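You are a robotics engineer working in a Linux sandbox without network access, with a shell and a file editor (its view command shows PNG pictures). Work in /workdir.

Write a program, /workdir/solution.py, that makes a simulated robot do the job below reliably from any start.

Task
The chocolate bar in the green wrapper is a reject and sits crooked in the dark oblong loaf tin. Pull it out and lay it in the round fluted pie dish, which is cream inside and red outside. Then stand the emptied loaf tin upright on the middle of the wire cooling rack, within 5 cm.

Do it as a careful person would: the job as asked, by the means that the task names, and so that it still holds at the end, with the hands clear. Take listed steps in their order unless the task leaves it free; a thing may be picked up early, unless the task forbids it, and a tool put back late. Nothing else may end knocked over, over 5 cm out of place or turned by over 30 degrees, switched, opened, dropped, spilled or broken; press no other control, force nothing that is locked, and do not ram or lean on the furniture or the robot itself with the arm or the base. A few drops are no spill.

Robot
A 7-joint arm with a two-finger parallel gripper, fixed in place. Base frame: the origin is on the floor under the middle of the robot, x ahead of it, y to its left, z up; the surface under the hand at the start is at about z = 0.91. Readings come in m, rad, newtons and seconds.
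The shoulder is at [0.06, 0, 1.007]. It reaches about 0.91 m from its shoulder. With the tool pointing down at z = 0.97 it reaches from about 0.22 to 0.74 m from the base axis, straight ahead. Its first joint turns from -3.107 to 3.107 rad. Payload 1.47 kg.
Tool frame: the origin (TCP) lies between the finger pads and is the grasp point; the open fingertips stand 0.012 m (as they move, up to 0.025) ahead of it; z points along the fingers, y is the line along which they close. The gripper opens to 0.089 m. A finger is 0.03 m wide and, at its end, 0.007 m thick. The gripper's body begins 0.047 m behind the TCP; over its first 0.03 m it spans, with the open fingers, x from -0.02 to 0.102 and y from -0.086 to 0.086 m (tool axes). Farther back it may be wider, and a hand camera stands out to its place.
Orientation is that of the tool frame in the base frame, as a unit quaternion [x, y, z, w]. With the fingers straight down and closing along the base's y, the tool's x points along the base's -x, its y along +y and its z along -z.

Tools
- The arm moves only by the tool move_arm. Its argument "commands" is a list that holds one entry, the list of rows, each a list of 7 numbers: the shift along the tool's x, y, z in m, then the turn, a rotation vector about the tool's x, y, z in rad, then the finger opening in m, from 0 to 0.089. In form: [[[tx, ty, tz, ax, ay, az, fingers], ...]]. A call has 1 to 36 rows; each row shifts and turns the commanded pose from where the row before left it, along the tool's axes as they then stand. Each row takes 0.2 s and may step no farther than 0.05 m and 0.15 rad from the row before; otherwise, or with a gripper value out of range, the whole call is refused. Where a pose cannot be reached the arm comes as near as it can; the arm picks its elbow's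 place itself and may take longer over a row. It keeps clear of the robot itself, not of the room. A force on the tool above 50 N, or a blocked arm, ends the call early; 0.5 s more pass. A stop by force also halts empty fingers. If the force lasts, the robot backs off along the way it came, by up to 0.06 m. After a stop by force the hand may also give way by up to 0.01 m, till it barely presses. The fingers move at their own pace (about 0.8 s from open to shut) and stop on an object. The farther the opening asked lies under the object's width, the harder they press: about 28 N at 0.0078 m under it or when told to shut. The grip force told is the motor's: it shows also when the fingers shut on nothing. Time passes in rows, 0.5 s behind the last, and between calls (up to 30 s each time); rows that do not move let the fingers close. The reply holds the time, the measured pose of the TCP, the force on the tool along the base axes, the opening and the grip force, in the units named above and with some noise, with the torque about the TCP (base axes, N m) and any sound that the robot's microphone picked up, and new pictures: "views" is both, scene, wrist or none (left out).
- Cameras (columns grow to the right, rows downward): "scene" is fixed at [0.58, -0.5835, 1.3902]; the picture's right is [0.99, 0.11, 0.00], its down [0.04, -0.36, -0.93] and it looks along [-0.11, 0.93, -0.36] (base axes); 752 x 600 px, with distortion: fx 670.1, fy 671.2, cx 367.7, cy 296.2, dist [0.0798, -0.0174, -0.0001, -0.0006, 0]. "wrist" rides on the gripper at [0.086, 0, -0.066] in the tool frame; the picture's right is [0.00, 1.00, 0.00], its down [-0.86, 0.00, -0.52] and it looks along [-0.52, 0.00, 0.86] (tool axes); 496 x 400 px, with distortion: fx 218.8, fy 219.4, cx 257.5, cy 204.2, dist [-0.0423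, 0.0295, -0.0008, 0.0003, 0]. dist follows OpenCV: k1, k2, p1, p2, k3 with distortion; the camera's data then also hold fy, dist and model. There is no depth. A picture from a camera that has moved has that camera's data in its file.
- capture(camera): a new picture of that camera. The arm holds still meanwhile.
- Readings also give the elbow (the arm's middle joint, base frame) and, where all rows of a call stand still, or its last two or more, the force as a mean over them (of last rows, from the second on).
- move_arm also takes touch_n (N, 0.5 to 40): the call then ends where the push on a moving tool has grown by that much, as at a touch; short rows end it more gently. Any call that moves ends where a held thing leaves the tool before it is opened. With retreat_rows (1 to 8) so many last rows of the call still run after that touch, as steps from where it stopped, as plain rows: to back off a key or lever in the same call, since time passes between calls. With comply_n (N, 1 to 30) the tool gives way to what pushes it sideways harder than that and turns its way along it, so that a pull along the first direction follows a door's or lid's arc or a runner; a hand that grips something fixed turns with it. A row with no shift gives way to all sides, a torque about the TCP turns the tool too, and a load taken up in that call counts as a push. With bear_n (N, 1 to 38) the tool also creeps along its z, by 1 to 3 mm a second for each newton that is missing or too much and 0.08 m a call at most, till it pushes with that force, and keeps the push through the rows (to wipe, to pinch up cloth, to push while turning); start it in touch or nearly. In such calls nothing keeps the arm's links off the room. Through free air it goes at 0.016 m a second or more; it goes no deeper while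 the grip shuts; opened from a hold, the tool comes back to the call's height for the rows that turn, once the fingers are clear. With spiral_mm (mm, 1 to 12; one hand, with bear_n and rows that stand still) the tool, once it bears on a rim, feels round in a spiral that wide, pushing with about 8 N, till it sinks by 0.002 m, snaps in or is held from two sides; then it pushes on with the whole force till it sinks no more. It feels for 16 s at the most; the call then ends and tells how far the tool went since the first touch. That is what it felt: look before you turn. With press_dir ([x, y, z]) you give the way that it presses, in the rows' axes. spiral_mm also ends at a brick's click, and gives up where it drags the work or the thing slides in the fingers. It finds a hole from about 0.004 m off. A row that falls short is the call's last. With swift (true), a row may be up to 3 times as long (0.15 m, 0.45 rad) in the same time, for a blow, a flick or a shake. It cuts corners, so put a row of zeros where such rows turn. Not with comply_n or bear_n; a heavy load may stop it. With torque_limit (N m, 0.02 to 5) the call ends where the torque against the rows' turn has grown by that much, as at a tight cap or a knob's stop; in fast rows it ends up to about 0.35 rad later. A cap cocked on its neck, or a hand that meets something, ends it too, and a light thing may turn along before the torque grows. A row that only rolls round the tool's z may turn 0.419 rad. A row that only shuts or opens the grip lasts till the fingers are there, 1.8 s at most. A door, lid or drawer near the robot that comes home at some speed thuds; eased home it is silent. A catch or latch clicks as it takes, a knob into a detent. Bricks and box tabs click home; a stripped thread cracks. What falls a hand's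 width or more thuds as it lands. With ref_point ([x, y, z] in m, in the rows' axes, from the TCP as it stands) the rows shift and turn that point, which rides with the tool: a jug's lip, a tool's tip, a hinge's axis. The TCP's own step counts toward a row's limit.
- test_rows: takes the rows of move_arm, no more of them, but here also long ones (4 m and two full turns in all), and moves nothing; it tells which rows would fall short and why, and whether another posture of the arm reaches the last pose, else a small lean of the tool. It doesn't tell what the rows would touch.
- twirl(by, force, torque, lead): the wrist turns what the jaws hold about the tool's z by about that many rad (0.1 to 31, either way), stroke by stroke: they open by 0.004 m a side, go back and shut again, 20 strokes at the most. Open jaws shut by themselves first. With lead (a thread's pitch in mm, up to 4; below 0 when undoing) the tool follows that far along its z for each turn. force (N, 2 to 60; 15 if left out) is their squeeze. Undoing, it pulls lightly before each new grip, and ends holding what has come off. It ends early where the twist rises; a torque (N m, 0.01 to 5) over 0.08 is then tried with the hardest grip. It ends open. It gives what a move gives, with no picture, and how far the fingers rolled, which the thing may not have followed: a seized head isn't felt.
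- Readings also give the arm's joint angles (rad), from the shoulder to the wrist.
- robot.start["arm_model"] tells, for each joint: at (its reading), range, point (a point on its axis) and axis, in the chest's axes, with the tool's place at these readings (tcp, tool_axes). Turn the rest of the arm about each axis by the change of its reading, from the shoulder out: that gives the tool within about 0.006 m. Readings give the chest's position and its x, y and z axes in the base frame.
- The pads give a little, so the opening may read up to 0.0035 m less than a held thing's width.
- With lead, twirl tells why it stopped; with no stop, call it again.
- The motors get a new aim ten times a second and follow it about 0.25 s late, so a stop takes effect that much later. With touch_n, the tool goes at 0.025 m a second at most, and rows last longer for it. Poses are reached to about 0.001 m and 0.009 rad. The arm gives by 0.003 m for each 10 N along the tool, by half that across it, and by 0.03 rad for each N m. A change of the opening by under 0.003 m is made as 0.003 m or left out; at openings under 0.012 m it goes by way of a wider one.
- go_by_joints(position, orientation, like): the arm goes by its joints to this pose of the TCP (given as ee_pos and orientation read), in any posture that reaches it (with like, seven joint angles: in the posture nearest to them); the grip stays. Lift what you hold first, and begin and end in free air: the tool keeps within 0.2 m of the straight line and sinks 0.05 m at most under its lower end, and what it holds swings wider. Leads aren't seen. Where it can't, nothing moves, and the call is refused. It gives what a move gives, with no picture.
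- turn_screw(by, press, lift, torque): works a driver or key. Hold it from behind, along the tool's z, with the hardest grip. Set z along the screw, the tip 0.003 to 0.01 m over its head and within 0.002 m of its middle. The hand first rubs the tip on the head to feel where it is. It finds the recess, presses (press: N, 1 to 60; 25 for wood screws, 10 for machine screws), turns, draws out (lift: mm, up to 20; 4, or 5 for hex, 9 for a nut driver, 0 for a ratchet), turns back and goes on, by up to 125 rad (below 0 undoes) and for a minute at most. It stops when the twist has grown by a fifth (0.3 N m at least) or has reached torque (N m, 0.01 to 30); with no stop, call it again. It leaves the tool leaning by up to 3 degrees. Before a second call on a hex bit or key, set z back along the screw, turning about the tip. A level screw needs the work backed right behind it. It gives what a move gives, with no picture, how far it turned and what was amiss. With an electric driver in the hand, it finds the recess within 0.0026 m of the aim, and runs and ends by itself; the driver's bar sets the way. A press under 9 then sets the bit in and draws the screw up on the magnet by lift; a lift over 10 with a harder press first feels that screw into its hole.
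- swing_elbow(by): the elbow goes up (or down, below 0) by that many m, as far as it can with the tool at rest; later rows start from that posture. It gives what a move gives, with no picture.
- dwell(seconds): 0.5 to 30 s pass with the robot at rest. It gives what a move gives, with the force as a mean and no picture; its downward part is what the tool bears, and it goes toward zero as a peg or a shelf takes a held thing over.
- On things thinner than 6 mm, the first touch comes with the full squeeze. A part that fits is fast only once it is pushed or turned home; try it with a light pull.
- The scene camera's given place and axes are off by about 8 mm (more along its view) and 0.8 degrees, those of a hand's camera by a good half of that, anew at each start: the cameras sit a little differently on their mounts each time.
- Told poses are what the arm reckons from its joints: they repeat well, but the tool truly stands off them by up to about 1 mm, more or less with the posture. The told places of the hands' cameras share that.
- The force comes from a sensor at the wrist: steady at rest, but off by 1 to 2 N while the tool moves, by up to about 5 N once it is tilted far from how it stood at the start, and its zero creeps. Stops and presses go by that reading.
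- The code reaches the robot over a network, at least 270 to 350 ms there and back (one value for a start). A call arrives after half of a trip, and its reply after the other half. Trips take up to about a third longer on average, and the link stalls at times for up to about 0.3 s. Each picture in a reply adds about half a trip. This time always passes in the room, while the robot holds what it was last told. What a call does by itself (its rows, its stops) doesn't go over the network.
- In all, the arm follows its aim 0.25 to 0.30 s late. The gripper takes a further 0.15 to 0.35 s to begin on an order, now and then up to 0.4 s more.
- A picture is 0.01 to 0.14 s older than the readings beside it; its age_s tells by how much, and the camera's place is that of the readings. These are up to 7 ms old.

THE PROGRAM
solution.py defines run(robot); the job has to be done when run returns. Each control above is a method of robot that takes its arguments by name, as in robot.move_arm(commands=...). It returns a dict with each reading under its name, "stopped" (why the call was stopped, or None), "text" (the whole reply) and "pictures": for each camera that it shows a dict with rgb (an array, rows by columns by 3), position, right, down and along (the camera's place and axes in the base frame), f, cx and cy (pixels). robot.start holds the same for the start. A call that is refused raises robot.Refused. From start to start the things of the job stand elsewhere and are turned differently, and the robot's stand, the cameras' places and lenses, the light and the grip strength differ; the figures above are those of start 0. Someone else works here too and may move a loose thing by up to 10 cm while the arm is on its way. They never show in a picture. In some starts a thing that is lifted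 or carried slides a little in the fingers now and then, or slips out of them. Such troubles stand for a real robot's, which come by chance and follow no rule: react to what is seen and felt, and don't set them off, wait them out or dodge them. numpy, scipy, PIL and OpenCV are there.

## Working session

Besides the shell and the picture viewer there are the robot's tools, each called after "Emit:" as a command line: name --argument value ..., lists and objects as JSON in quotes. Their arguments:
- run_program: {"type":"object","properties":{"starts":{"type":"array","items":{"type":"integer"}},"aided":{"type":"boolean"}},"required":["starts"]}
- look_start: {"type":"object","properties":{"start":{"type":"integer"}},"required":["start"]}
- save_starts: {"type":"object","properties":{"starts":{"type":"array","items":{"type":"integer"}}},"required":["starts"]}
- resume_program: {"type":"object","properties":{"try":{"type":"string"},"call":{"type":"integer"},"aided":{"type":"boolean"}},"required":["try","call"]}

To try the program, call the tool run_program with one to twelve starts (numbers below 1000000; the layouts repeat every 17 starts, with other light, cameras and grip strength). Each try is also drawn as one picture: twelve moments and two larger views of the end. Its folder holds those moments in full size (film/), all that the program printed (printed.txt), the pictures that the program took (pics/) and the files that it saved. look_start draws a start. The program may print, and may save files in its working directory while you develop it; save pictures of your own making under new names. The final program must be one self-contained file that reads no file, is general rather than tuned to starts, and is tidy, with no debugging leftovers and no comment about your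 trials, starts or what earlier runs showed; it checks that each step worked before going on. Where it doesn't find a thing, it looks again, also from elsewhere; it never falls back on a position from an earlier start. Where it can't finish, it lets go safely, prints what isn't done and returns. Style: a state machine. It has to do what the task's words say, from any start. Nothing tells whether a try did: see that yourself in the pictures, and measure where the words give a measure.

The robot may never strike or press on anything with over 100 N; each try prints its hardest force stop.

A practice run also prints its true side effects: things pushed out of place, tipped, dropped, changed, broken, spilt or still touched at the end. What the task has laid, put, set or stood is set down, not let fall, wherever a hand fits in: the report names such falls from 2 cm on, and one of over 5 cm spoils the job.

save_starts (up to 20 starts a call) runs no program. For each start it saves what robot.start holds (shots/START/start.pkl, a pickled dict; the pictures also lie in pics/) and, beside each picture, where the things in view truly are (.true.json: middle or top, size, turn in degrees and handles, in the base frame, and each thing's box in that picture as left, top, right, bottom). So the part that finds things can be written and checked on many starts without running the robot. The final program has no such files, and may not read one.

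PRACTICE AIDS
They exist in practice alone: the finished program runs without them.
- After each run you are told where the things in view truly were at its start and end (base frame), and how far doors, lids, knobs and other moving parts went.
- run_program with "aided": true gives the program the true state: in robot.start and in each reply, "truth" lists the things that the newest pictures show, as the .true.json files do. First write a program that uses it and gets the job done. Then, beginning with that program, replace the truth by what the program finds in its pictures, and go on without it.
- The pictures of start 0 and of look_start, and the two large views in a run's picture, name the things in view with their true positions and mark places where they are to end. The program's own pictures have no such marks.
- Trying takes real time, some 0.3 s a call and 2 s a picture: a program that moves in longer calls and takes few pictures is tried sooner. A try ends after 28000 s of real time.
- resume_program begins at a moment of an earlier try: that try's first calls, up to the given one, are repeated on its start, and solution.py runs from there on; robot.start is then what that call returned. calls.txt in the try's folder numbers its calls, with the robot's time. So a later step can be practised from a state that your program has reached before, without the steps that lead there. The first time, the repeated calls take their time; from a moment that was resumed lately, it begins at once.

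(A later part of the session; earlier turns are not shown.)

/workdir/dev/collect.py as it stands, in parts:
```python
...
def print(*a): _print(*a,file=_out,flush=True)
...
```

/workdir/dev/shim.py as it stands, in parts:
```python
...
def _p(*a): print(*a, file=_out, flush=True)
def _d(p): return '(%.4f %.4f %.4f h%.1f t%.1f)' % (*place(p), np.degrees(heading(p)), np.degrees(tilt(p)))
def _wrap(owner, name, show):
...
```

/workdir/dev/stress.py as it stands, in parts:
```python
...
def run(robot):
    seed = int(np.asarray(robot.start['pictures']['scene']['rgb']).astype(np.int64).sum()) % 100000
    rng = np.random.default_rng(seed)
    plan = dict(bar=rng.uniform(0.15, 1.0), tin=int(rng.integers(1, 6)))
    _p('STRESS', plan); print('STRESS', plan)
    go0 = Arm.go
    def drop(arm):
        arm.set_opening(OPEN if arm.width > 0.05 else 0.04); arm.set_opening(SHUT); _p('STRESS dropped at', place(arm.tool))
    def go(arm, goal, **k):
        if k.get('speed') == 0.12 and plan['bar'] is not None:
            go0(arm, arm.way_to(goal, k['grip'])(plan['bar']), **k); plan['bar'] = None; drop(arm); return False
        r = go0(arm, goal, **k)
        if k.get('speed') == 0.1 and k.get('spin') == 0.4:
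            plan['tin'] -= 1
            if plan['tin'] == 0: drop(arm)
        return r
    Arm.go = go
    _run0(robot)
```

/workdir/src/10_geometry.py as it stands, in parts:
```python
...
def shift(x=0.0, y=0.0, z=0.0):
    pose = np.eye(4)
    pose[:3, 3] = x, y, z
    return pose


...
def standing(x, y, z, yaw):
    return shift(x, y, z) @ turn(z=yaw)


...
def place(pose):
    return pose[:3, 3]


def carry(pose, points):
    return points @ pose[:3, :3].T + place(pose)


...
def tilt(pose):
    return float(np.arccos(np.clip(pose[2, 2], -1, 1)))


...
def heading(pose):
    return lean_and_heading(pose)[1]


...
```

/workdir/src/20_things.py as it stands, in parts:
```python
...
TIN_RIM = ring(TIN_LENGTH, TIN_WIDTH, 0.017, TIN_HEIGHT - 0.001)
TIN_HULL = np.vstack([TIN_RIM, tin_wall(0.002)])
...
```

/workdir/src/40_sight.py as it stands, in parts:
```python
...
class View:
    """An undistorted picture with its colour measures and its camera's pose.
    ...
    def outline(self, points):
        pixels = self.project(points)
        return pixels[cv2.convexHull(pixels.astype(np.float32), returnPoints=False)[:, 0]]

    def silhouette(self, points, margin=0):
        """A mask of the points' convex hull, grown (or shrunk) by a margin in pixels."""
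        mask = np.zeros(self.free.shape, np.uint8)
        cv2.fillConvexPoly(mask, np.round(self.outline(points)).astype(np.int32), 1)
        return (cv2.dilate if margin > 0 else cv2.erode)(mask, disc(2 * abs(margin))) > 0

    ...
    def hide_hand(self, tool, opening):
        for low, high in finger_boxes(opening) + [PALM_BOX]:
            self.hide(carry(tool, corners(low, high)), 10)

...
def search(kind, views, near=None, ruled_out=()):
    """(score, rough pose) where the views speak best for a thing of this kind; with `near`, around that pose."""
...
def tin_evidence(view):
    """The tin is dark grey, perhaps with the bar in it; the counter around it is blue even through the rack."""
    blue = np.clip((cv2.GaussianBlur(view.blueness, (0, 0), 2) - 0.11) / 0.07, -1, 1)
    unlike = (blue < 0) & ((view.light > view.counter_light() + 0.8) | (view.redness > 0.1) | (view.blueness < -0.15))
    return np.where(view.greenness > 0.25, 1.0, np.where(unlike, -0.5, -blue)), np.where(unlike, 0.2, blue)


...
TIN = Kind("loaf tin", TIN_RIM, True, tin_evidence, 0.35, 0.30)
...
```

```bash
cd /workdir/runs && cut -c1-170 011_start171/out.txt | head -120
```

```text
STRESS {'bar': 0.30904002080563603, 'tin': 2}
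== SURVEY
  open 0.089 0.0888 None
  travel True [ 0.453  -0.0615  1.2598] [-0.43 -0.33  0.    1.65  0.    1.62 -2.02] t3.5 j[-0.18 -0.34 -0.16  1.64  0.32  1.59 -1.91] F[0.8, -0.6, 0.2] w0.0888 
  pic 0 wrist
  travel True [0.3814 0.2344 1.2598] [ 0.36 -0.33  0.    1.65  0.    1.62 -2.02] t6.8 j[ 0.63 -0.35 -0.17  1.65  0.31  1.59 -1.9 ] F[0.7, -0.7, -0.2] w0.0888 
  pic 1 wrist
  travel True [0.1215 0.393  1.2598] [ 1.14 -0.33  0.    1.65  0.    1.62 -2.02] t9.9 j[ 1.22 -0.34 -0.03  1.64  0.37  1.61 -1.96] F[0.4, 0.7, 0.2] w0.0888 
  pic 2 wrist
   search loaf tin 3 0.53 (0.5650 -0.3750 0.9100 h-2.0 t0.0)
   search pie dish 3 0.69 (0.6850 0.2150 0.9100 h0.0 t0.0)
   search cooling rack 3 0.37 (0.5900 -0.3050 0.9100 h92.0 t0.0)
== CALIBRATE
  travel True [ 0.4915 -0.3998  1.1582] [-0.88  0.31  0.    1.16  0.    1.52 -2.07] t15.2 j[-0.99  0.32  0.17  1.15  0.24  1.52 -2.03] F[0.5, -0.9, 0.4] w0.0888 
  pic 3 wrist
   search loaf tin 1 0.42 (0.5650 -0.4200 0.9100 h2.0 t0.0)
    fit_tin 0.55 (0.5538 -0.4220 0.9100 h1.2 t0.0) 
  travel True [ 0.4738 -0.4339  1.157 ] [-0.93  0.33  0.    1.15  0.    1.49 -1.44] t18.8 j[-0.98  0.33  0.07  1.14  0.27  1.49 -1.42] F[0.2, -0.9, 0.3] w0.0888 
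  pic 4 wrist
  travel True [ 0.4937 -0.3961  1.1624] [-0.78  0.22  0.    1.29  0.    1.39 -0.37] t21.6 j[-0.76  0.22 -0.02  1.28  0.1   1.39 -0.38] F[0.1, -0.5, 0.4] w0.0888 
  pic 5 wrist
  travel True [ 0.5531 -0.3411  1.157 ] [-0.48  0.33  0.    1.15  0.    1.49  1.44] t25.1 j[-0.37  0.33 -0.16  1.15 -0.24  1.48  1.41] F[-0.5, 0.0, 0.8] w0.0888 
  pic 6 wrist
    fit_tin 0.47 (0.5484 -0.4188 0.9100 h1.0 t0.0) [-0.0113 -0.0012  0.0122  0.0052 -0.0008 -0.0007]
    fit_tin 0.47 (0.5485 -0.4188 0.9100 h1.0 t0.0) [-0.0113 -0.0011  0.0122  0.0056 -0.0007 -0.0007]
== INSPECT_BAR
  travel True [0.5912 0.2518 1.2009] [0.59 0.29 0.   1.1  0.   1.53 1.79] t29.0 j[ 0.61  0.28 -0.04  1.11 -0.32  1.52  1.76] F[0.0, -0.7, 0.5] w0.0888 
  pic 7 wrist
   search pie dish 1 0.52 (0.6850 0.2150 0.9100 h0.0 t0.0)
    fit_dish 0.40 (0.6823 0.2285 0.9100 h0.0 t0.0) 
   search pie dish 1 0.52 (0.6850 0.2150 0.9100 h0.0 t0.0)
  travel True [ 0.4206 -0.1677  1.2598] [-0.16 -0.33  0.    1.65  0.    1.62  2.02] t32.8 j[-0.51 -0.34  0.22  1.64 -0.29  1.59  1.89] F[-0.4, -0.3, 0.6] w0.0888 
  pic 8 wrist
  travel True [0.4562 0.035  1.2598] [ 0.36 -0.33  0.    1.65  0.    1.62  2.02] t35.0 j[ 0.09 -0.34  0.17  1.64 -0.31  1.59  1.9 ] F[0.0, -0.7, 0.6] w0.0888 
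  pic 9 wrist
  travel True [0.3856 0.2285 1.2598] [ 0.89 -0.33  0.    1.65  0.    1.62  2.02] t37.9 j[ 0.6  -0.34  0.18  1.64 -0.31  1.59  1.9 ] F[0.3, -0.8, 0.4] w0.0888 
  pic 10 wrist
  travel True [0.1626 0.3843 1.2598] [ 1.58 -0.33  0.    1.65  0.    1.62  2.02] t40.6 j[ 1.44 -0.34  0.08  1.64 -0.35  1.61  1.93] F[0.9, -0.7, 0.0] w0.0888 
  pic 11 wrist
  go False [-112.   24.  -38.   91.  -98. -281.]  t44.5 j[ 2.78 -0.5  -0.6   1.61 -0.73  1.86  2.25] F[0.6, -0.5, -0.1] w0.0888 
  go False [-112.   25.  -38.   91.  -96. -283.]  t45.5 j[ 2.78 -0.5  -0.6   1.61 -0.73  1.86  2.25] F[0.6, -0.4, 0.2] w0.0888 
  travel False [-0.0433  0.3841  1.2598] [ 2.11 -0.33  0.    1.65  0.    1.62  2.02] t45.5 j[ 2.78 -0.5  -0.6   1.61 -0.73  1.86  2.25] F[0.6, -0.4, 0.2] w0.0888 
  pic 12 wrist
  go False [-246.  156. -122.  219. -272. -757.]  t48.2 j[ 2.78 -0.5  -0.6   1.61 -0.73  1.85  2.24] F[0.6, -0.7, 0.0] w0.0888 
  go False [-246.  156. -122.  219. -272. -757.]  t49.3 j[ 2.78 -0.5  -0.6   1.61 -0.73  1.86  2.24] F[0.6, -0.7, -0.4] w0.0888 
  travel False [-0.2215  0.281   1.2598] [ 2.63 -0.33  0.    1.65  0.    1.62  2.02] t49.3 j[ 2.78 -0.5  -0.6   1.61 -0.73  1.86  2.24] F[0.6, -0.7, -0.4] w0.0888 
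  pic 13 wrist
   search pie dish 6 0.66 (0.6750 0.2100 0.9100 h0.0 t0.0)
  travel True [0.5843 0.2388 1.2031] [0.55 0.25 0.   1.14 0.   1.53 2.37] t53.6 j[ 0.64  0.25 -0.12  1.14 -0.25  1.53  2.33] F[-0.2, -0.8, -0.2] w0.0888 
  pic 14 wrist
   search pie dish 1 0.67 (0.6850 0.2150 0.9100 h0.0 t0.0)
    fit_dish 0.44 (0.6863 0.2256 0.9100 h0.0 t0.0) 
   search pie dish 1 0.67 (0.6850 0.2150 0.9100 h0.0 t0.0)
  travel True [ 0.4206 -0.1677  1.2598] [-0.16 -0.33  0.    1.65  0.    1.62  2.02] t56.6 j[-0.52 -0.35  0.22  1.65 -0.28  1.58  1.88] F[-0.2, -1.4, 0.3] w0.0888 
  pic 15 wrist
  travel True [0.4562 0.035  1.2598] [ 0.36 -0.33  0.    1.65  0.    1.62  2.02] t59.0 j[ 0.08 -0.34  0.17  1.64 -0.31  1.6   1.91] F[-0.6, -0.8, 0.1] w0.0888 
  pic 16 wrist
  travel True [0.3856 0.2285 1.2598] [ 0.89 -0.33  0.    1.65  0.    1.62  2.02] t61.3 j[ 0.59 -0.34  0.18  1.64 -0.3   1.6   1.9 ] F[0.3, -0.9, -0.3] w0.0888 
  pic 17 wrist
  travel True [0.1626 0.3843 1.2598] [ 1.58 -0.33  0.    1.65  0.    1.62  2.02] t63.8 j[ 1.44 -0.34  0.07  1.64 -0.35  1.6   1.94] F[1.1, -1.0, -0.1] w0.0888 
  pic 18 wrist
  go False [-111.   23.  -39.   84.  -95. -276.]  t67.7 j[ 2.82 -0.52 -0.61  1.62 -0.75  1.87  2.26] F[0.5, -1.0, -0.2] w0.0888 
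  go False [-111.   23.  -39.   86.  -95. -278.]  t68.8 j[ 2.82 -0.52 -0.61  1.62 -0.75  1.87  2.26] F[0.7, -0.8, -0.2] w0.0888 
  travel False [-0.0433  0.3841  1.2598] [ 2.11 -0.33  0.    1.65  0.    1.62  2.02] t68.8 j[ 2.82 -0.52 -0.61  1.62 -0.75  1.87  2.26] F[0.7, -0.8, -0.2] w0.0888 
  pic 19 wrist
  go False [-247.  154. -123.  215. -273. -753.]  t70.6 j[ 2.82 -0.52 -0.61  1.62 -0.75  1.87  2.26] F[0.6, -0.7, -0.1] w0.0888 
  go False [-247.  154. -123.  215. -273. -753.]  t71.7 j[ 2.82 -0.52 -0.61  1.62 -0.75  1.87  2.26] F[1.0, -0.7, -0.2] w0.0888 
  travel False [-0.2215  0.281   1.2598] [ 2.63 -0.33  0.    1.65  0.    1.62  2.02] t71.7 j[ 2.82 -0.52 -0.61  1.62 -0.75  1.87  2.26] F[1.0, -0.7, -0.2] w0.0888 
  pic 20 wrist
   search pie dish 6 0.24 (0.7450 0.1700 0.9100 h0.0 t0.0)
  travel True [0.6393 0.2095 1.1957] [0.48 0.34 0.   1.07 0.   1.45 2.09] t76.0 j[ 0.64  0.34 -0.23  1.08 -0.25  1.43  2.04] F[0.1, -1.7, 0.5] w0.0888 
  pic 21 wrist
   search pie dish 1 0.47 (0.6900 0.2100 0.9100 h0.0 t0.0)
    fit_dish 0.41 (0.6887 0.2244 0.9100 h0.0 t0.0) 
   search pie dish 1 0.47 (0.6900 0.2100 0.9100 h0.0 t0.0)
  travel True [0.5995 0.2394 1.2031] [0.54 0.31 0.   1.05 0.   1.56 2.36] t78.3 j[ 0.7   0.32 -0.23  1.05 -0.2   1.55  2.3 ] F[0.3, -1.1, 0.3] w0.0888 
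  pic 22 wrist
   search pie dish 1 0.69 (0.6850 0.2150 0.9100 h0.0 t0.0)
    fit_dish 0.44 (0.6873 0.2253 0.9100 h0.0 t0.0) 
   search pie dish 1 0.69 (0.6850 0.2150 0.9100 h0.0 t0.0)
  travel True [ 0.4206 -0.1677  1.2598] [-0.16 -0.33  0.    1.65  0.    1.62  2.02] t81.4 j[-0.52 -0.35  0.22  1.65 -0.28  1.58  1.87] F[-0.6, -1.0, 0.6] w0.0888 
  pic 23 wrist
  travel True [0.4562 0.035  1.2598] [ 0.36 -0.33  0.    1.65  0.    1.62  2.02] t83.6 j[ 0.09 -0.34  0.17  1.64 -0.31  1.6   1.9 ] F[-0.2, -0.3, 0.6] w0.0888 
  pic 24 wrist
  travel True [0.3856 0.2285 1.2598] [ 0.89 -0.33  0.    1.65  0.    1.62  2.02] t86.5 j[ 0.59 -0.34  0.18  1.64 -0.3   1.59  1.89] F[0.2, -1.2, 0.1] w0.0888 
  pic 25 wrist
  travel True [0.1626 0.3843 1.2598] [ 1.58 -0.33  0.    1.65  0.    1.62  2.02] t89.0 j[ 1.45 -0.34  0.07  1.64 -0.35  1.61  1.93] F[0.6, -1.5, -0.1] w0.0888 
  pic 26 wrist
  go False [-111.   24.  -39.   86.  -97. -278.]  t93.8 j[ 2.75 -0.49 -0.59  1.62 -0.72  1.84  2.24] F[0.5, -1.1, 0.1] w0.0888 
  go False [-111.   24.  -39.   86.  -97. -278.]  t94.8 j[ 2.75 -0.49 -0.59  1.62 -0.72  1.84  2.24] F[0.5, -1.0, -0.1] w0.0888 
  travel False [-0.0433  0.3841  1.2598] [ 2.11 -0.33  0.    1.65  0.    1.62  2.02] t94.8 j[ 2.75 -0.49 -0.59  1.62 -0.72  1.84  2.24] F[0.5, -1.0, -0.1] w0.0888 
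  pic 27 wrist
  go False [-246.  154. -123.  215. -274. -753.]  t96.8 j[ 2.75 -0.49 -0.59  1.62 -0.72  1.84  2.24] F[0.5, -0.9, -0.1] w0.0888 
  go False [-246.  154. -123.  215. -274. -753.]  t97.8 j[ 2.75 -0.49 -0.59  1.62 -0.72  1.84  2.24] F[0.7, -0.9, 0.0] w0.0888 
  travel False [-0.2215  0.281   1.2598] [ 2.63 -0.33  0.    1.65  0.    1.62  2.02] t97.8 j[ 2.75 -0.49 -0.59  1.62 -0.72  1.84  2.24] F[0.7, -0.9, 0.0] w0.0888 
  pic 28 wrist
   search pie dish 6 0.21 (0.6700 0.1300 0.9100 h0.0 t0.0)
  travel True [0.6    0.1803 1.2063] [0.46 0.32 0.   1.01 0.   1.67 2.08] t102.1 j[ 0.63  0.33 -0.26  1.   -0.21  1.66  1.98] F[0.0, -0.9, 0.0] w0.0888 
  pic 29 wrist
   search pie dish 1 0.49 (0.6850 0.2100 0.9100 h0.0 t0.0)
    fit_dish 0.41 (0.6837 0.2227 0.9100 h0.0 t0.0) 
   search pie dish 1 0.49 (0.6850 0.2100 0.9100 h0.0 t0.0)
  travel True [0.5945 0.2392 1.2031] [0.54 0.29 0.   1.08 0.   1.55 2.37] t104.2 j[ 0.71  0.3  -0.24  1.07 -0.2   1.54  2.3 ] F[0.5, -0.7, 0.2] w0.0888 
  pic 30 wrist
   search pie dish 1 0.68 (0.6850 0.2150 0.9100 h0.0 t0.0)
    fit_dish 0.45 (0.6870 0.2257 0.9100 h0.0 t0.0) 
   search pie dish 1 0.68 (0.6850 0.2150 0.9100 h0.0 t0.0)
== GIVE_UP
```

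View /workdir/runs/011_start171/film.png

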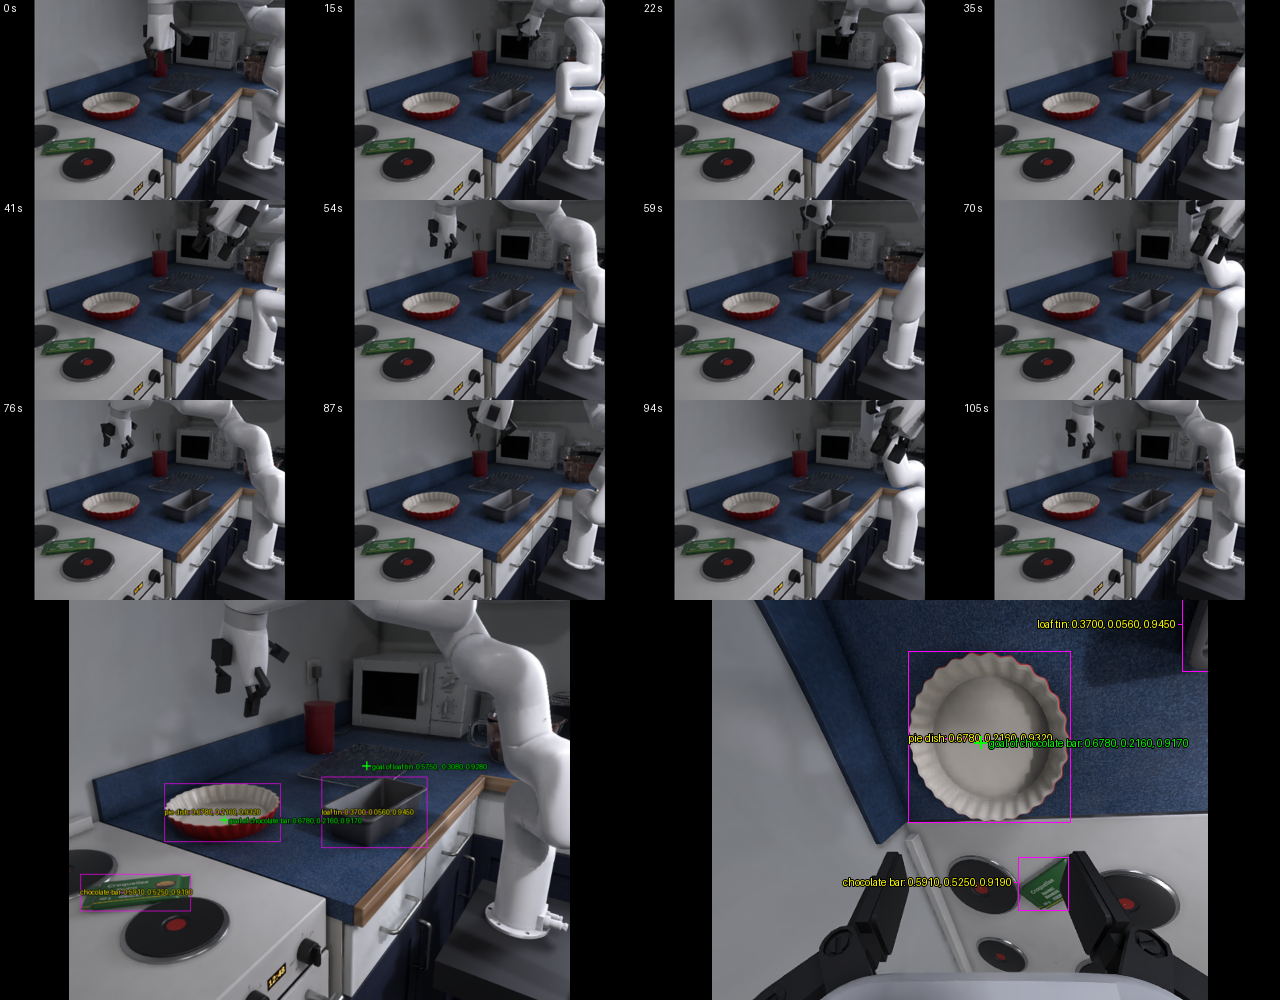

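```bash
cd /workdir/runs && cut -c1-200 011_start178/out.txt | grep -v "pic \|travel\|search\|fit_dish" | awk '/== TAKE_BAR/{f=1} /== INSPECT_TIN/{f=0} f' | head -120
```

```text
== TAKE_BAR
    bar_grip (array([ 0.    ,  0.    , -0.0022, -0.    ,  0.    , -3.1416]), 0.089)
  open 0.089 0.0887 None
  go True [-0.  0. -1.  1. -0.  2.]  t44.3 j[ 0.17 -0.08  0.29  1.84 -0.51  1.66  2.05] F[0.1, -0.3, -0.1] w0.0887 
  go True [ 1.  1.  0. -2. -2. -2.]  t46.5 j[ 0.12 -0.12  0.24  2.06 -0.53  1.44  2.06] F[-0.5, 0.3, -0.1] w0.0887 
    fit_bar 0.89 (0.4651 -0.0205 0.9636 h89.9 t34.3) 
  go True [-0. -0.  0. -7. -2.  1.]  t49.2 j[ 0.1  -0.13  0.22  2.13 -0.55  1.38  2.06] F[0.1, -0.2, -0.1] w0.0887 
  go True [ 0. -1. -0.  6.  2.  3.] 4 t52.2 j[ 0.07 -0.12  0.18  2.23 -0.58  1.25  2.07] F[-0.2, -0.1, -0.3] w0.0887 
  open 0.0 0.0757 None
== CARRY_BAR
  go False [ 22.   0. -32.   3.   1.  -5.]  t56.7 j[ 0.07 -0.16  0.18  2.14 -0.55  1.36  2.  ] F[-0.6, 0.0, -0.4] w0.0647 stopped in row 7: the held thing left the tool; the commande
  open 0.089 0.0884 None
  go True [-1. -0.  0. -0. -0. -0.]  t61.9 j[ 0.12 -0.13  0.26  1.9  -0.51  1.61  1.99] F[-0.1, -0.1, -0.3] w0.0884 
  open 0.089 0.0884 None
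== INSPECT_BAR
  go True [ 0. -0.  1.  0. -0.  0.]  t65.3 j[ 0.12 -0.12  0.26  1.8  -0.52  1.69  1.96] F[-0.2, 0.0, -0.5] w0.0884 
  go True [ 0. -1.  0. -7. -1.  4.]  t72.5 j[ 0.56 -0.12 -0.23  1.7  -0.2   1.76  2.46] F[-0.2, 0.0, -0.3] w0.0884 
    fit_bar 0.92 (0.4625 -0.0207 0.9634 h90.5 t34.1) 
    fit_tin 0.89 (0.4673 0.0005 0.9100 h-0.2 t0.0) 
== TAKE_BAR
    bar_grip (array([ 0.    ,  0.    , -0.0022, -0.    ,  0.    , -3.1416]), 0.089)
  open 0.089 0.0884 None
  go True [-0. -1. -0. -1.  2. -1.]  t82.2 j[ 0.04 -0.12  0.41  1.88 -0.49  1.63  2.04] F[0.1, -0.2, 0.0] w0.0884 
  go True [-0. -1.  0.  5. -1.  1.]  t84.5 j[-0.   -0.16  0.35  2.09 -0.52  1.42  2.04] F[-0.2, -0.3, 0.1] w0.0884 
    fit_bar 0.92 (0.4625 -0.0211 0.9631 h90.4 t34.1) 
  go True [-0.  0. -0. -2. -0.  1.]  t87.2 j[-0.02 -0.16  0.33  2.15 -0.53  1.35  2.04] F[-0.3, 0.0, -0.2] w0.0884 
  go True [ 1. -0. -0. -2. -0.  1.] 4 t90.2 j[-0.05 -0.14  0.29  2.26 -0.58  1.22  2.06] F[-0.1, 0.1, -0.1] w0.0884 
  open 0.0 0.0757 None
== CARRY_BAR
  go False [ 24.   1. -37.   1.   4.   2.]  t94.7 j[-0.05 -0.18  0.29  2.18 -0.54  1.32  1.98] F[-0.1, 0.0, -0.3] w0.0116 stopped in row 6: the held thing left the tool; the commande
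  open 0.089 0.0887 None
  go True [ 0. -1.  0. -2. -1.  2.]  t99.9 j[ 0.   -0.16  0.36  1.94 -0.5   1.57  1.97] F[0.1, -0.1, -0.5] w0.0887 
  open 0.089 0.0887 None
== INSPECT_BAR
  go True [-0.  1.  0. -0. -0.  0.]  t103.3 j[ 0.   -0.15  0.37  1.83 -0.5   1.66  1.93] F[0.0, -0.2, -0.7] w0.0887 
  go True [ 0. -1. -0. -3. -4.  4.]  t110.8 j[ 0.57 -0.12 -0.24  1.71 -0.2   1.76  2.47] F[0.0, 0.0, 0.1] w0.0887 
    fit_bar 0.87 (0.4622 -0.0203 0.9632 h90.3 t33.9) 
    fit_tin 0.89 (0.4673 0.0004 0.9100 h-0.2 t0.0) 
== TAKE_BAR
    bar_grip (array([ 0.    ,  0.    , -0.0022, -0.    ,  0.    , -3.1416]), 0.089)
  open 0.089 0.0887 None
  go True [-0.  0. -0.  4.  3. -0.]  t120.1 j[ 0.04 -0.13  0.41  1.88 -0.49  1.62  2.04] F[0.0, -0.1, 0.0] w0.0887 
  go True [ 0.  0. -0. -4.  1.  2.]  t122.3 j[ 0.   -0.17  0.34  2.11 -0.51  1.4   2.04] F[-0.2, -0.3, -0.2] w0.0887 
    fit_bar 0.89 (0.4622 -0.0207 0.9631 h90.0 t34.1) 
  go True [-0. -0.  0. -3. -2.  0.]  t125.0 j[-0.01 -0.16  0.33  2.16 -0.54  1.35  2.05] F[-0.3, -0.3, -0.2] w0.0887 
  go True [-1. -1.  0.  3. -3.  5.] 4 t128.0 j[-0.05 -0.14  0.29  2.26 -0.58  1.23  2.06] F[0.0, -0.2, -0.2] w0.0887 
  open 0.0 0.0757 None
== CARRY_BAR
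  go True [-1.  0.  0. -0.  0.  1.]  t133.2 j[-0.04 -0.21  0.29  2.09 -0.53  1.43  1.93] F[0.1, -0.1, -1.2] w0.0757 
  go False [ -8.  -2.   1.   1. -14.  -7.]  t136.9 j[ 0.1   0.07  0.4   1.73 -0.14  1.41  1.88] F[0.1, 0.0, 0.3] w0.0 stopped in row 13: the held thing left the tool; the command
  open 0.04 0.04 None
  open 0.0 0.0 None
STRESS dropped at [0.5007 0.2003 1.0485]
  open 0.089 0.0887 None
  go True [ 1. -0.  1.  0. -0.  0.]  t146.1 j[ 0.14  0.14  0.41  1.39 -0.16  1.69  1.9 ] F[0.0, 0.0, -0.3] w0.0887 
  open 0.089 0.0887 None
== INSPECT_BAR
  go True [-1.  1.  0.  1.  1.  0.]  t155.8 j[ 0.83  0.15 -0.12  1.39 -0.17  1.79  2.36] F[0.1, 0.2, -0.1] w0.0887 
    fit_bar 0.94 (0.5018 0.1779 0.9457 h97.0 t20.3) 
    fit_tin 1.00 (0.4671 0.0006 0.9100 h-0.2 t0.0) 
== TAKE_BAR
    bar_grip (array([ 0.    ,  0.    , -0.0064,  0.    ,  0.3491, -0.    ]), 0.089)
  open 0.089 0.0887 None
  go True [-0. -0. -0. -1.  0. -0.]  t169.9 j[ 0.24  0.16  0.13  1.45  0.02  1.64 -1.3 ] F[0.0, 0.2, 0.1] w0.0887 
  go True [-0.  0. -0. -1.  0. -0.]  t172.1 j[ 0.24  0.11  0.13  1.73  0.02  1.41 -1.31] F[0.0, 0.0, 0.2] w0.0887 
    fit_bar 0.92 (0.5019 0.1780 0.9456 h97.2 t20.7) 
  go True [ 0. -0. -0.  2. -1.  1.]  t174.8 j[ 0.24  0.09  0.14  1.83  0.01  1.31 -1.3 ] F[0.5, 0.0, 0.0] w0.0887 
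  go True [-0.  0.  0.  2. -1.  1.] 4 t177.8 j[ 0.24  0.1   0.14  1.95  0.01  1.17 -1.3 ] F[-0.2, 0.0, 0.4] w0.0887 
  open 0.0 0.0757 None
== CARRY_BAR
  go False [ -0.  -4. -45.  -3.  -3.   0.]  t182.1 j[ 0.24  0.07  0.14  1.85  0.01  1.3  -1.31] F[-0.5, 0.1, -0.1] w0.0499 stopped in row 7: the held thing left the tool; the commande
  open 0.089 0.0887 None
  go True [ 0.  0.  0.  0. -0. -0.]  t187.3 j[ 0.24  0.1   0.14  1.56  0.01  1.57 -1.3 ] F[-0.2, 0.3, 0.0] w0.0887 
  open 0.089 0.0887 None
== INSPECT_BAR
  go True [-1. -0.  0.  0. -0. -0.]  t190.7 j[ 0.24  0.12  0.14  1.44  0.01  1.66 -1.3 ] F[0.0, -0.1, 0.0] w0.0887 
  go True [-1.  0. -0. -0.  3. -1.]  t197.2 j[ 0.04 -0.2   0.04  1.82  0.27  1.58 -1.82] F[0.1, 0.2, 0.3] w0.0887 
    fit_bar 0.96 (0.5008 0.1766 0.9457 h98.6 t19.8) 
    fit_tin 1.00 (0.4670 0.0005 0.9100 h-0.1 t0.0) 
== TAKE_BAR
    bar_grip (array([ 0.    ,  0.    , -0.0064,  0.    ,  0.3491, -0.    ]), 0.089)
  open 0.089 0.0887 None
  go True [-1.  0. -0. -7.  1.  0.]  t209.6 j[ 0.24  0.16  0.13  1.45  0.03  1.64 -1.34] F[0.0, 0.2, 0.2] w0.0887 
  go True [-0. -0.  0.  2. -7.  1.]  t211.8 j[ 0.23  0.1   0.13  1.73  0.04  1.4  -1.35] F[-0.1, 0.3, 0.3] w0.0887 
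    fit_bar 0.91 (0.5004 0.1766 0.9466 h98.3 t20.6) 
  go True [-0.  1. -0.  1.  5.  5.]  t214.5 j[ 0.24  0.1   0.14  1.81  0.01  1.34 -1.33] F[0.0, 0.0, 0.3] w0.0887 
  go True [-0.  0. -0. -0. -5. -4.] 4 t217.5 j[ 0.24  0.11  0.14  1.94  0.02  1.2  -1.32] F[0.1, -0.4, 0.4] w0.0887 
  open 0.0 0.0757 None
== CARRY_BAR
  go True [-0. -1. -1.  1.  1. -0.]  t223.4 j[ 0.23  0.08  0.14  1.72  0.02  1.45 -1.32] F[0.6, -0.3, -1.1] w0.0757 
  go True [-1.  0.  0. -0.  7.  3.]  t226.0 j[ 0.24  0.01  0.16  1.85  0.35  1.16 -1.29] F[-0.1, 0.4, -0.6] w0.0757 
    fit_bar 0.72 (0.5095 0.2592 1.0367 h90.0 t4.9) 
    share 0.000
== LAY_BAR
  go True [ 0. -0.  0.  4. -1. -3.]  t229.1 j[ 0.24  0.04  0.16  1.98  0.38  1.   -1.35] F[0.1, 0.2, -0.7] w0.0757 
    share 0.000
  go False [-11.  -0.  29.   0.  -0.  -0.] 4 t234.3 j[ 0.24  0.1   0.17  2.07  0.41  0.87 -1.4 ] F[0.4, 0.2, 0.1] w0.0757 stopped in row 20: the force on the tool changed by as much 
  open 0.089 0.0887 None
  go True [ 0. -0.  0.  0. -0. -0.]  t238.8 j[ 0.2  -0.01  0.13  1.95  0.38  1.11 -1.38] F[0.1, 0.2, 0.4] w0.0887 
  open 0.089 0.0887 None
== INSPECT_BAR
  go True [ 0. -0. -0.  0. -0. -0.]  t242.7 j[ 0.19 -0.02  0.12  1.69  0.35  1.37 -1.3 ] F[0.3, 0.3, 0.3] w0.0887 
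  go True [-0.  0. -0.  1.  2.  0.]  t249.4 j[ 0.12 -0.05  0.11  1.67  0.27  1.58 -1.78] F[0.3, 0.4, 0.2] w0.0887 
    fit_bar 0.95 (0.5121 0.2596 0.9207 h89.2 t4.7) 
    fit_bar 0.92 (0.5119 0.2594 0.9198 h89.1 t0.0) 
```

```bash
cd /workdir && cat > dev/lib2.py <<'E'
import sys,pickle,glob
exec(''.join(open(f).read() for f in sorted(glob.glob('/workdir/src/*.py'))))
np.set_printoptions(precision=4,suppress=True,linewidth=200)
def load(run): return pickle.load(open(f'/workdir/runs/{run}/log2.pkl','rb'))
def mk(e,mount=None):
    cam=list(e['pictures'])[0]; p=e['pictures'][cam]
    v=View(p,np.zeros(6) if mount is None else mount)
    if cam=='wrist': v.hide_hand(e['tool'],e['width'])
    v.rgb=cv2.undistort(np.asarray(p['rgb']),np.array([[p['f'],0,p['cx']],[0,p['fy'],p['cy']],[0,0,1]]),np.asarray(p['dist']))
    return v
def draw(v,items=(),S=1):
    im=v.rgb.copy(); im[~v.free]=im[~v.free]//2+60
    im=cv2.resize(im,None,fx=S,fy=S,interpolation=cv2.INTER_CUBIC)
    for pts,col in items: cv2.polylines(im,[np.round((v.outline(pts)+.5)*S*8-4).astype(np.int32)],True,col,1,cv2.LINE_AA,3)
    return im
def grey(a,lo=-1,hi=1): return np.repeat((np.clip((a-lo)/(hi-lo),0,1)*255).astype(np.uint8)[...,None],3,2)
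def save(ims,cols,f):
    ims=list(ims); ims+=[np.zeros_like(ims[0])]*(-len(ims)%cols)
    cv2.imwrite(f,np.vstack([np.hstack(ims[i:i+cols]) for i in range(0,len(ims),cols)])[:,:,::-1])
def D(p): return '(%.4f %.4f %.4f h%.1f t%.1f)' % (*place(p), np.degrees(heading(p)), np.degrees(tilt(p)))
E
cat > /tmp/t2.py <<'E'
exec(open('/workdir/dev/lib2.py').read())
d=load('011_start171'); vs=[mk(e) for e in d['log'][:4]]
true=standing(0.37,0.056,0.91,np.radians(-97)); false=standing(0.565,-0.375,.91,0)
vv=[vs[0],vs[1],vs[3]]
save([draw(v,[(carry(true,TIN_RIM),(0,255,0)),(carry(false,TIN_RIM),(255,0,0))]) for v in vv]+[grey(tin_evidence(v)[0]) for v in vv]+[grey(v.blueness,-.2,.6) for v in vv],3,'/tmp/v2.png')
print(search(TIN,vs[:3],true)[0], D(search(TIN,vs[:3],true)[1]))
E
python3 /tmp/t2.py
```

```text
0.16806418348386518 (0.3850 0.0650 0.9100 h85.0 t0.0)
```

View /tmp/v2.png

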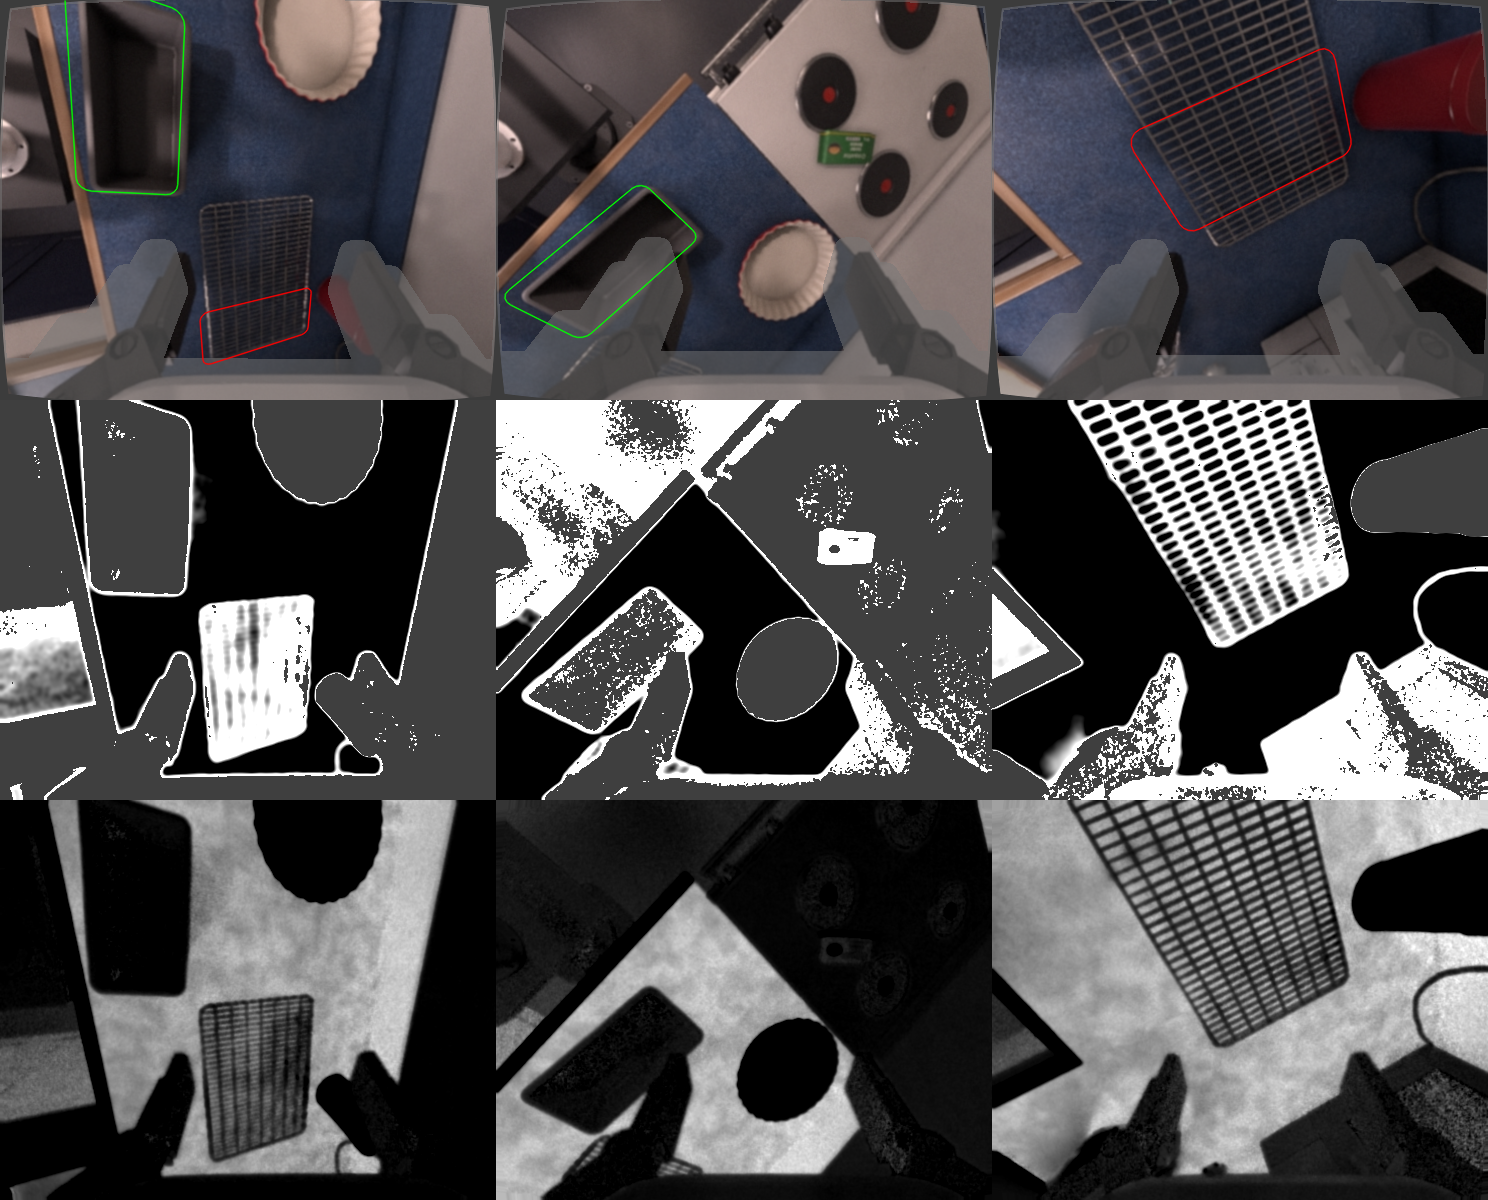

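Emit:
save_starts --starts '[1000,1001,1002,1003,1004,1005,1006,1007,1008,1009,1010,1011,1012,1013,1014,1015,1016,1017,1018,1019]'

```text
shots/1000: start.pkl, pics/000_scene.true.json, pics/000_wrist.true.json
shots/1001: start.pkl, pics/000_scene.true.json, pics/000_wrist.true.json
shots/1002: start.pkl, pics/000_scene.true.json, pics/000_wrist.true.json
shots/1003: start.pkl, pics/000_scene.true.json, pics/000_wrist.true.json
shots/1004: start.pkl, pics/000_scene.true.json, pics/000_wrist.true.json
shots/1005: start.pkl, pics/000_scene.true.json, pics/000_wrist.true.json
shots/1006: start.pkl, pics/000_scene.true.json, pics/000_wrist.true.json
shots/1007: start.pkl, pics/000_scene.true.json, pics/000_wrist.true.json
shots/1008: start.pkl, pics/000_scene.true.json, pics/000_wrist.true.json
shots/1009: start.pkl, pics/000_scene.true.json, pics/000_wrist.true.json
shots/1010: start.pkl, pics/000_scene.true.json, pics/000_wrist.true.json
shots/1011: start.pkl, pics/000_scene.true.json, pics/000_wrist.true.json
shots/1012: start.pkl, pics/000_scene.true.json, pics/000_wrist.true.json
shots/1013: start.pkl, pics/000_scene.true.json, pics/000_wrist.true.json
shots/1014: start.pkl, pics/000_scene.true.json, pics/000_wrist.true.json
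shots/1015: start.pkl, pics/000_scene.true.json, pics/000_wrist.true.json
shots/1016: start.pkl, pics/000_scene.true.json, pics/000_wrist.true.json
shots/1017: start.pkl, pics/000_scene.true.json, pics/000_wrist.true.json
shots/1018: start.pkl, pics/000_scene.true.json, pics/000_wrist.true.json
shots/1019: start.pkl, pics/000_scene.true.json, pics/000_wrist.true.json
```

Emit:
save_starts --starts '[1020,1021,1022,1023,1024,1025,1026,1027,1028,1029,1030,1031,1032,1033,1034,1035,1036,1037,1038,1039]'

```text
shots/1020: start.pkl, pics/000_scene.true.json, pics/000_wrist.true.json
shots/1021: start.pkl, pics/000_scene.true.json, pics/000_wrist.true.json
shots/1022: start.pkl, pics/000_scene.true.json, pics/000_wrist.true.json
shots/1023: start.pkl, pics/000_scene.true.json, pics/000_wrist.true.json
shots/1024: start.pkl, pics/000_scene.true.json, pics/000_wrist.true.json
shots/1025: start.pkl, pics/000_scene.true.json, pics/000_wrist.true.json
shots/1026: start.pkl, pics/000_scene.true.json, pics/000_wrist.true.json
shots/1027: start.pkl, pics/000_scene.true.json, pics/000_wrist.true.json
shots/1028: start.pkl, pics/000_scene.true.json, pics/000_wrist.true.json
shots/1029: start.pkl, pics/000_scene.true.json, pics/000_wrist.true.json
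shots/1030: start.pkl, pics/000_scene.true.json, pics/000_wrist.true.json
shots/1031: start.pkl, pics/000_scene.true.json, pics/000_wrist.true.json
shots/1032: start.pkl, pics/000_scene.true.json, pics/000_wrist.true.json
shots/1033: start.pkl, pics/000_scene.true.json, pics/000_wrist.true.json
shots/1034: start.pkl, pics/000_scene.true.json, pics/000_wrist.true.json
shots/1035: start.pkl, pics/000_scene.true.json, pics/000_wrist.true.json
shots/1036: start.pkl, pics/000_scene.true.json, pics/000_wrist.true.json
shots/1037: start.pkl, pics/000_scene.true.json, pics/000_wrist.true.json
shots/1038: start.pkl, pics/000_scene.true.json, pics/000_wrist.true.json
shots/1039: start.pkl, pics/000_scene.true.json, pics/000_wrist.true.json
```

Emit:
save_starts --starts '[1040,1041,1042,1043,1044,1045,1046,1047,1048,1049,1050,1051,1052,1053,1054,1055,1056,1057,1058,1059]'

```text
shots/1040: start.pkl, pics/000_scene.true.json, pics/000_wrist.true.json
shots/1041: start.pkl, pics/000_scene.true.json, pics/000_wrist.true.json
shots/1042: start.pkl, pics/000_scene.true.json, pics/000_wrist.true.json
shots/1043: start.pkl, pics/000_scene.true.json, pics/000_wrist.true.json
shots/1044: start.pkl, pics/000_scene.true.json, pics/000_wrist.true.json
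shots/1045: start.pkl, pics/000_scene.true.json, pics/000_wrist.true.json
shots/1046: start.pkl, pics/000_scene.true.json, pics/000_wrist.true.json
shots/1047: start.pkl, pics/000_scene.true.json, pics/000_wrist.true.json
shots/1048: start.pkl, pics/000_scene.true.json, pics/000_wrist.true.json
shots/1049: start.pkl, pics/000_scene.true.json, pics/000_wrist.true.json
shots/1050: start.pkl, pics/000_scene.true.json, pics/000_wrist.true.json
shots/1051: start.pkl, pics/000_scene.true.json, pics/000_wrist.true.json
shots/1052: start.pkl, pics/000_scene.true.json, pics/000_wrist.true.json
shots/1053: start.pkl, pics/000_scene.true.json, pics/000_wrist.true.json
shots/1054: start.pkl, pics/000_scene.true.json, pics/000_wrist.true.json
shots/1055: start.pkl, pics/000_scene.true.json, pics/000_wrist.true.json
shots/1056: start.pkl, pics/000_scene.true.json, pics/000_wrist.true.json
shots/1057: start.pkl, pics/000_scene.true.json, pics/000_wrist.true.json
shots/1058: start.pkl, pics/000_scene.true.json, pics/000_wrist.true.json
shots/1059: start.pkl, pics/000_scene.true.json, pics/000_wrist.true.json
```

```bash
cd /workdir && ls shots | wc -l; ls shots/1000 shots/1000/pics; cat shots/1000/pics/*wrist.true.json | head -c 1500; ls runs | wc -l; ls runs/*/log2.pkl | wc -l; nproc
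```

```text
81
shots/1000:
pics
start.pkl

shots/1000/pics:
000_scene.json
000_scene.png
000_scene.true.json
000_wrist.json
000_wrist.png
000_wrist.true.json
{"time_s": 0.0, "things": [{"name": "chocolate bar", "centre": [0.305, 0.416, 0.964], "size": [0.165, 0.076, 0.013], "yaw": -45.0, "tilt": 36, "foot_top_z": [0.911, 1.017], "box": [341, 4, 437, 151]}, {"name": "pie dish", "top": [0.174, 0.646, 0.917], "size": [0.158, 0.158], "yaw": -132.0}, {"name": "loaf tin", "centre": [0.29, 0.431, 0.945], "size": [0.25, 0.13, 0.07], "yaw": 45.0, "tilt": 0, "foot_top_z": [0.91, 0.98], "box": [305, -17, 535, 172]}, {"name": "rack", "top": [0.486, 0.271, 0.928], "size": [0.38, 0.24], "yaw": 51.0}, {"name": "cooling rack", "centre": [0.486, 0.271, 0.919], "size": [0.4, 0.26, 0.018], "yaw": 51.0, "tilt": 0, "foot_top_z": [0.91, 0.928], "box": [130, 42, 392, 281]}]}50
30
2
```

```bash
cd /workdir && cat > /tmp/t3.py <<'E'
exec(open('/workdir/dev/lib2.py').read())
import json,os
ims=[]; rows=[]
for s in sorted(os.listdir('/workdir/shots'),key=int):
    st=pickle.load(open(f'/workdir/shots/{s}/start.pkl','rb')); p=st['pictures']['wrist']
    rgb=cv2.GaussianBlur(np.asarray(p['rgb'],np.float32),(0,0),1.5); L=np.log(rgb+8); b=L[...,2]-L[...,0]; r=L[...,0]-L[...,1]
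    palm=(np.median(b[385:398,180:330]),np.median(r[385:398,180:330]),np.median(rgb[385:398,180:330,1]))
    v=View(p,np.zeros(6)); 
    T={t['name']:t for t in json.load(open(f'/workdir/shots/{s}/pics/000_wrist.true.json'))['things']}
    lens=np.array([[p['f'],0,p['cx']],[0,p['fy'],p['cy']],[0,0,1]])
    u=cv2.undistort(rgb,lens,np.asarray(p['dist'])); L=np.log(u+8); b=L[...,2]-L[...,0]; r=L[...,0]-L[...,1]
    tool=shift(*st['ee_pos']); tool[:3,:3]=Rotation.from_quat(st['orientation']).as_matrix(); v.hide_hand(tool,0.089)
    tin=(np.nan,)*3
    if 'loaf tin' in T:
        t=T['loaf tin']; m=v.silhouette(carry(standing(*t['centre'][:2],.91,np.radians(t['yaw'])),TIN_HULL),-8)&v.free&(L[...,1]-L[...,2]<.25)
        if m.sum()>1500: tin=(np.median(b[m]),np.median(r[m]),np.median(u[m][:,1]))
    m=v.free&(b>np.percentile(b[v.free],90)-.15); cnt=(np.median(b[m]),np.median(r[m]),np.median(u[m][:,1]),np.percentile(b[v.free],90))
    rows.append([int(s),*palm,*tin,*cnt]); ims.append(cv2.resize(np.asarray(p['rgb']),(165,133),interpolation=cv2.INTER_AREA))
R=np.array(rows); np.save('/tmp/R.npy',R)
np.set_printoptions(precision=2,threshold=10000)
print('start palm(b r g) tin(b r g) counter(b r g p90)')
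print(R[np.argsort(R[:,1])][np.r_[0:12,-8:0]])
for n,c in (('tin',4),('counter',7)):
    print(n,'raw b sd %.3f r sd %.3f'%(np.nanstd(R[:,c]),np.nanstd(R[:,c+1])),' minus palm: b %.3f±%.3f r %.3f±%.3f'%(np.nanmean(R[:,c]-R[:,1]),np.nanstd(R[:,c]-R[:,1]),np.nanmean(R[:,c+1]-R[:,2]),np.nanstd(R[:,c+1]-R[:,2])))
print('counter-tin b %.3f±%.3f r %.3f±%.3f'%(np.nanmean(R[:,7]-R[:,4]),np.nanstd(R[:,7]-R[:,4]),np.nanmean(R[:,8]-R[:,5]),np.nanstd(R[:,8]-R[:,5])))
save(ims,9,'/tmp/v3.png')
E
python3 /tmp/t3.py
```

```text
start palm(b r g) tin(b r g) counter(b r g p90)
[[1055.     -0.09    0.08  147.9    -0.1     0.09   32.4     0.44   -0.16   56.45    0.48]
 [1035.     -0.04    0.03  107.14    0.      0.01   33.98    0.43   -0.16   38.5     0.4 ]
 [1046.     -0.04    0.03  175.81    0.      0.     33.17    0.49   -0.2    62.03    0.53]
 [1031.     -0.02    0.04  146.24   -0.02    0.03   57.18    0.48   -0.19   66.64    0.52]
 [1028.     -0.02    0.03  138.39   -0.03    0.03   30.75    0.49   -0.19   50.74    0.52]
 [1048.     -0.01    0.03  202.81    0.      0.02   44.71    0.48   -0.18   55.64    0.49]
 [1030.     -0.01    0.02  144.75    0.      0.02   42.74    0.53   -0.22   47.99    0.55]
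 [1042.     -0.01    0.01  150.18    0.02    0.01   51.15    0.51   -0.21   50.64    0.48]
 [1005.     -0.      0.04   23.73   -0.02    0.06   47.1     0.48   -0.18   57.68    0.53]
 [1050.     -0.      0.02  172.73    0.02    0.     67.42    0.54   -0.24   69.44    0.56]
 [1049.     -0.      0.03   87.17   -0.04    0.03   39.44    0.5    -0.21   50.94    0.53]
 [1008.     -0.      0.    253.19   -0.05    0.04   40.67    0.48   -0.2    53.54    0.49]
 [1019.      0.3    -0.12   28.12    0.01   -0.02   48.52    0.53   -0.24   55.43    0.54]
 [1015.      0.37   -0.16   34.08    0.12   -0.06   58.8     0.58   -0.26   96.62    0.63]
 [1057.      0.4    -0.16   23.41    0.03   -0.01   42.61    0.53   -0.22   53.67    0.55]
 [1044.      0.41   -0.16   27.84   -0.02    0.03   38.37    0.51   -0.21   77.85    0.53]
 [  15.      0.42   -0.16   37.75    0.02    0.     47.16    0.49   -0.2    55.92    0.49]
 [   3.      0.43   -0.17   33.19    0.03    0.     46.29    0.54   -0.22   69.53    0.56]
 [1033.      0.45   -0.19   28.74    0.06   -0.03   45.85    0.59   -0.26   70.68    0.62]
 [  86.      0.58   -0.24   62.55    0.04    0.02   58.66    0.56   -0.23   77.08    0.58]]
tin raw b sd 0.042 r sd 0.030  minus palm: b -0.051±0.130 r 0.017±0.057
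counter raw b sd 0.039 r sd 0.025  minus palm: b 0.458±0.125 r -0.205±0.054
counter-tin b 0.508±0.023 r -0.222±0.016
```

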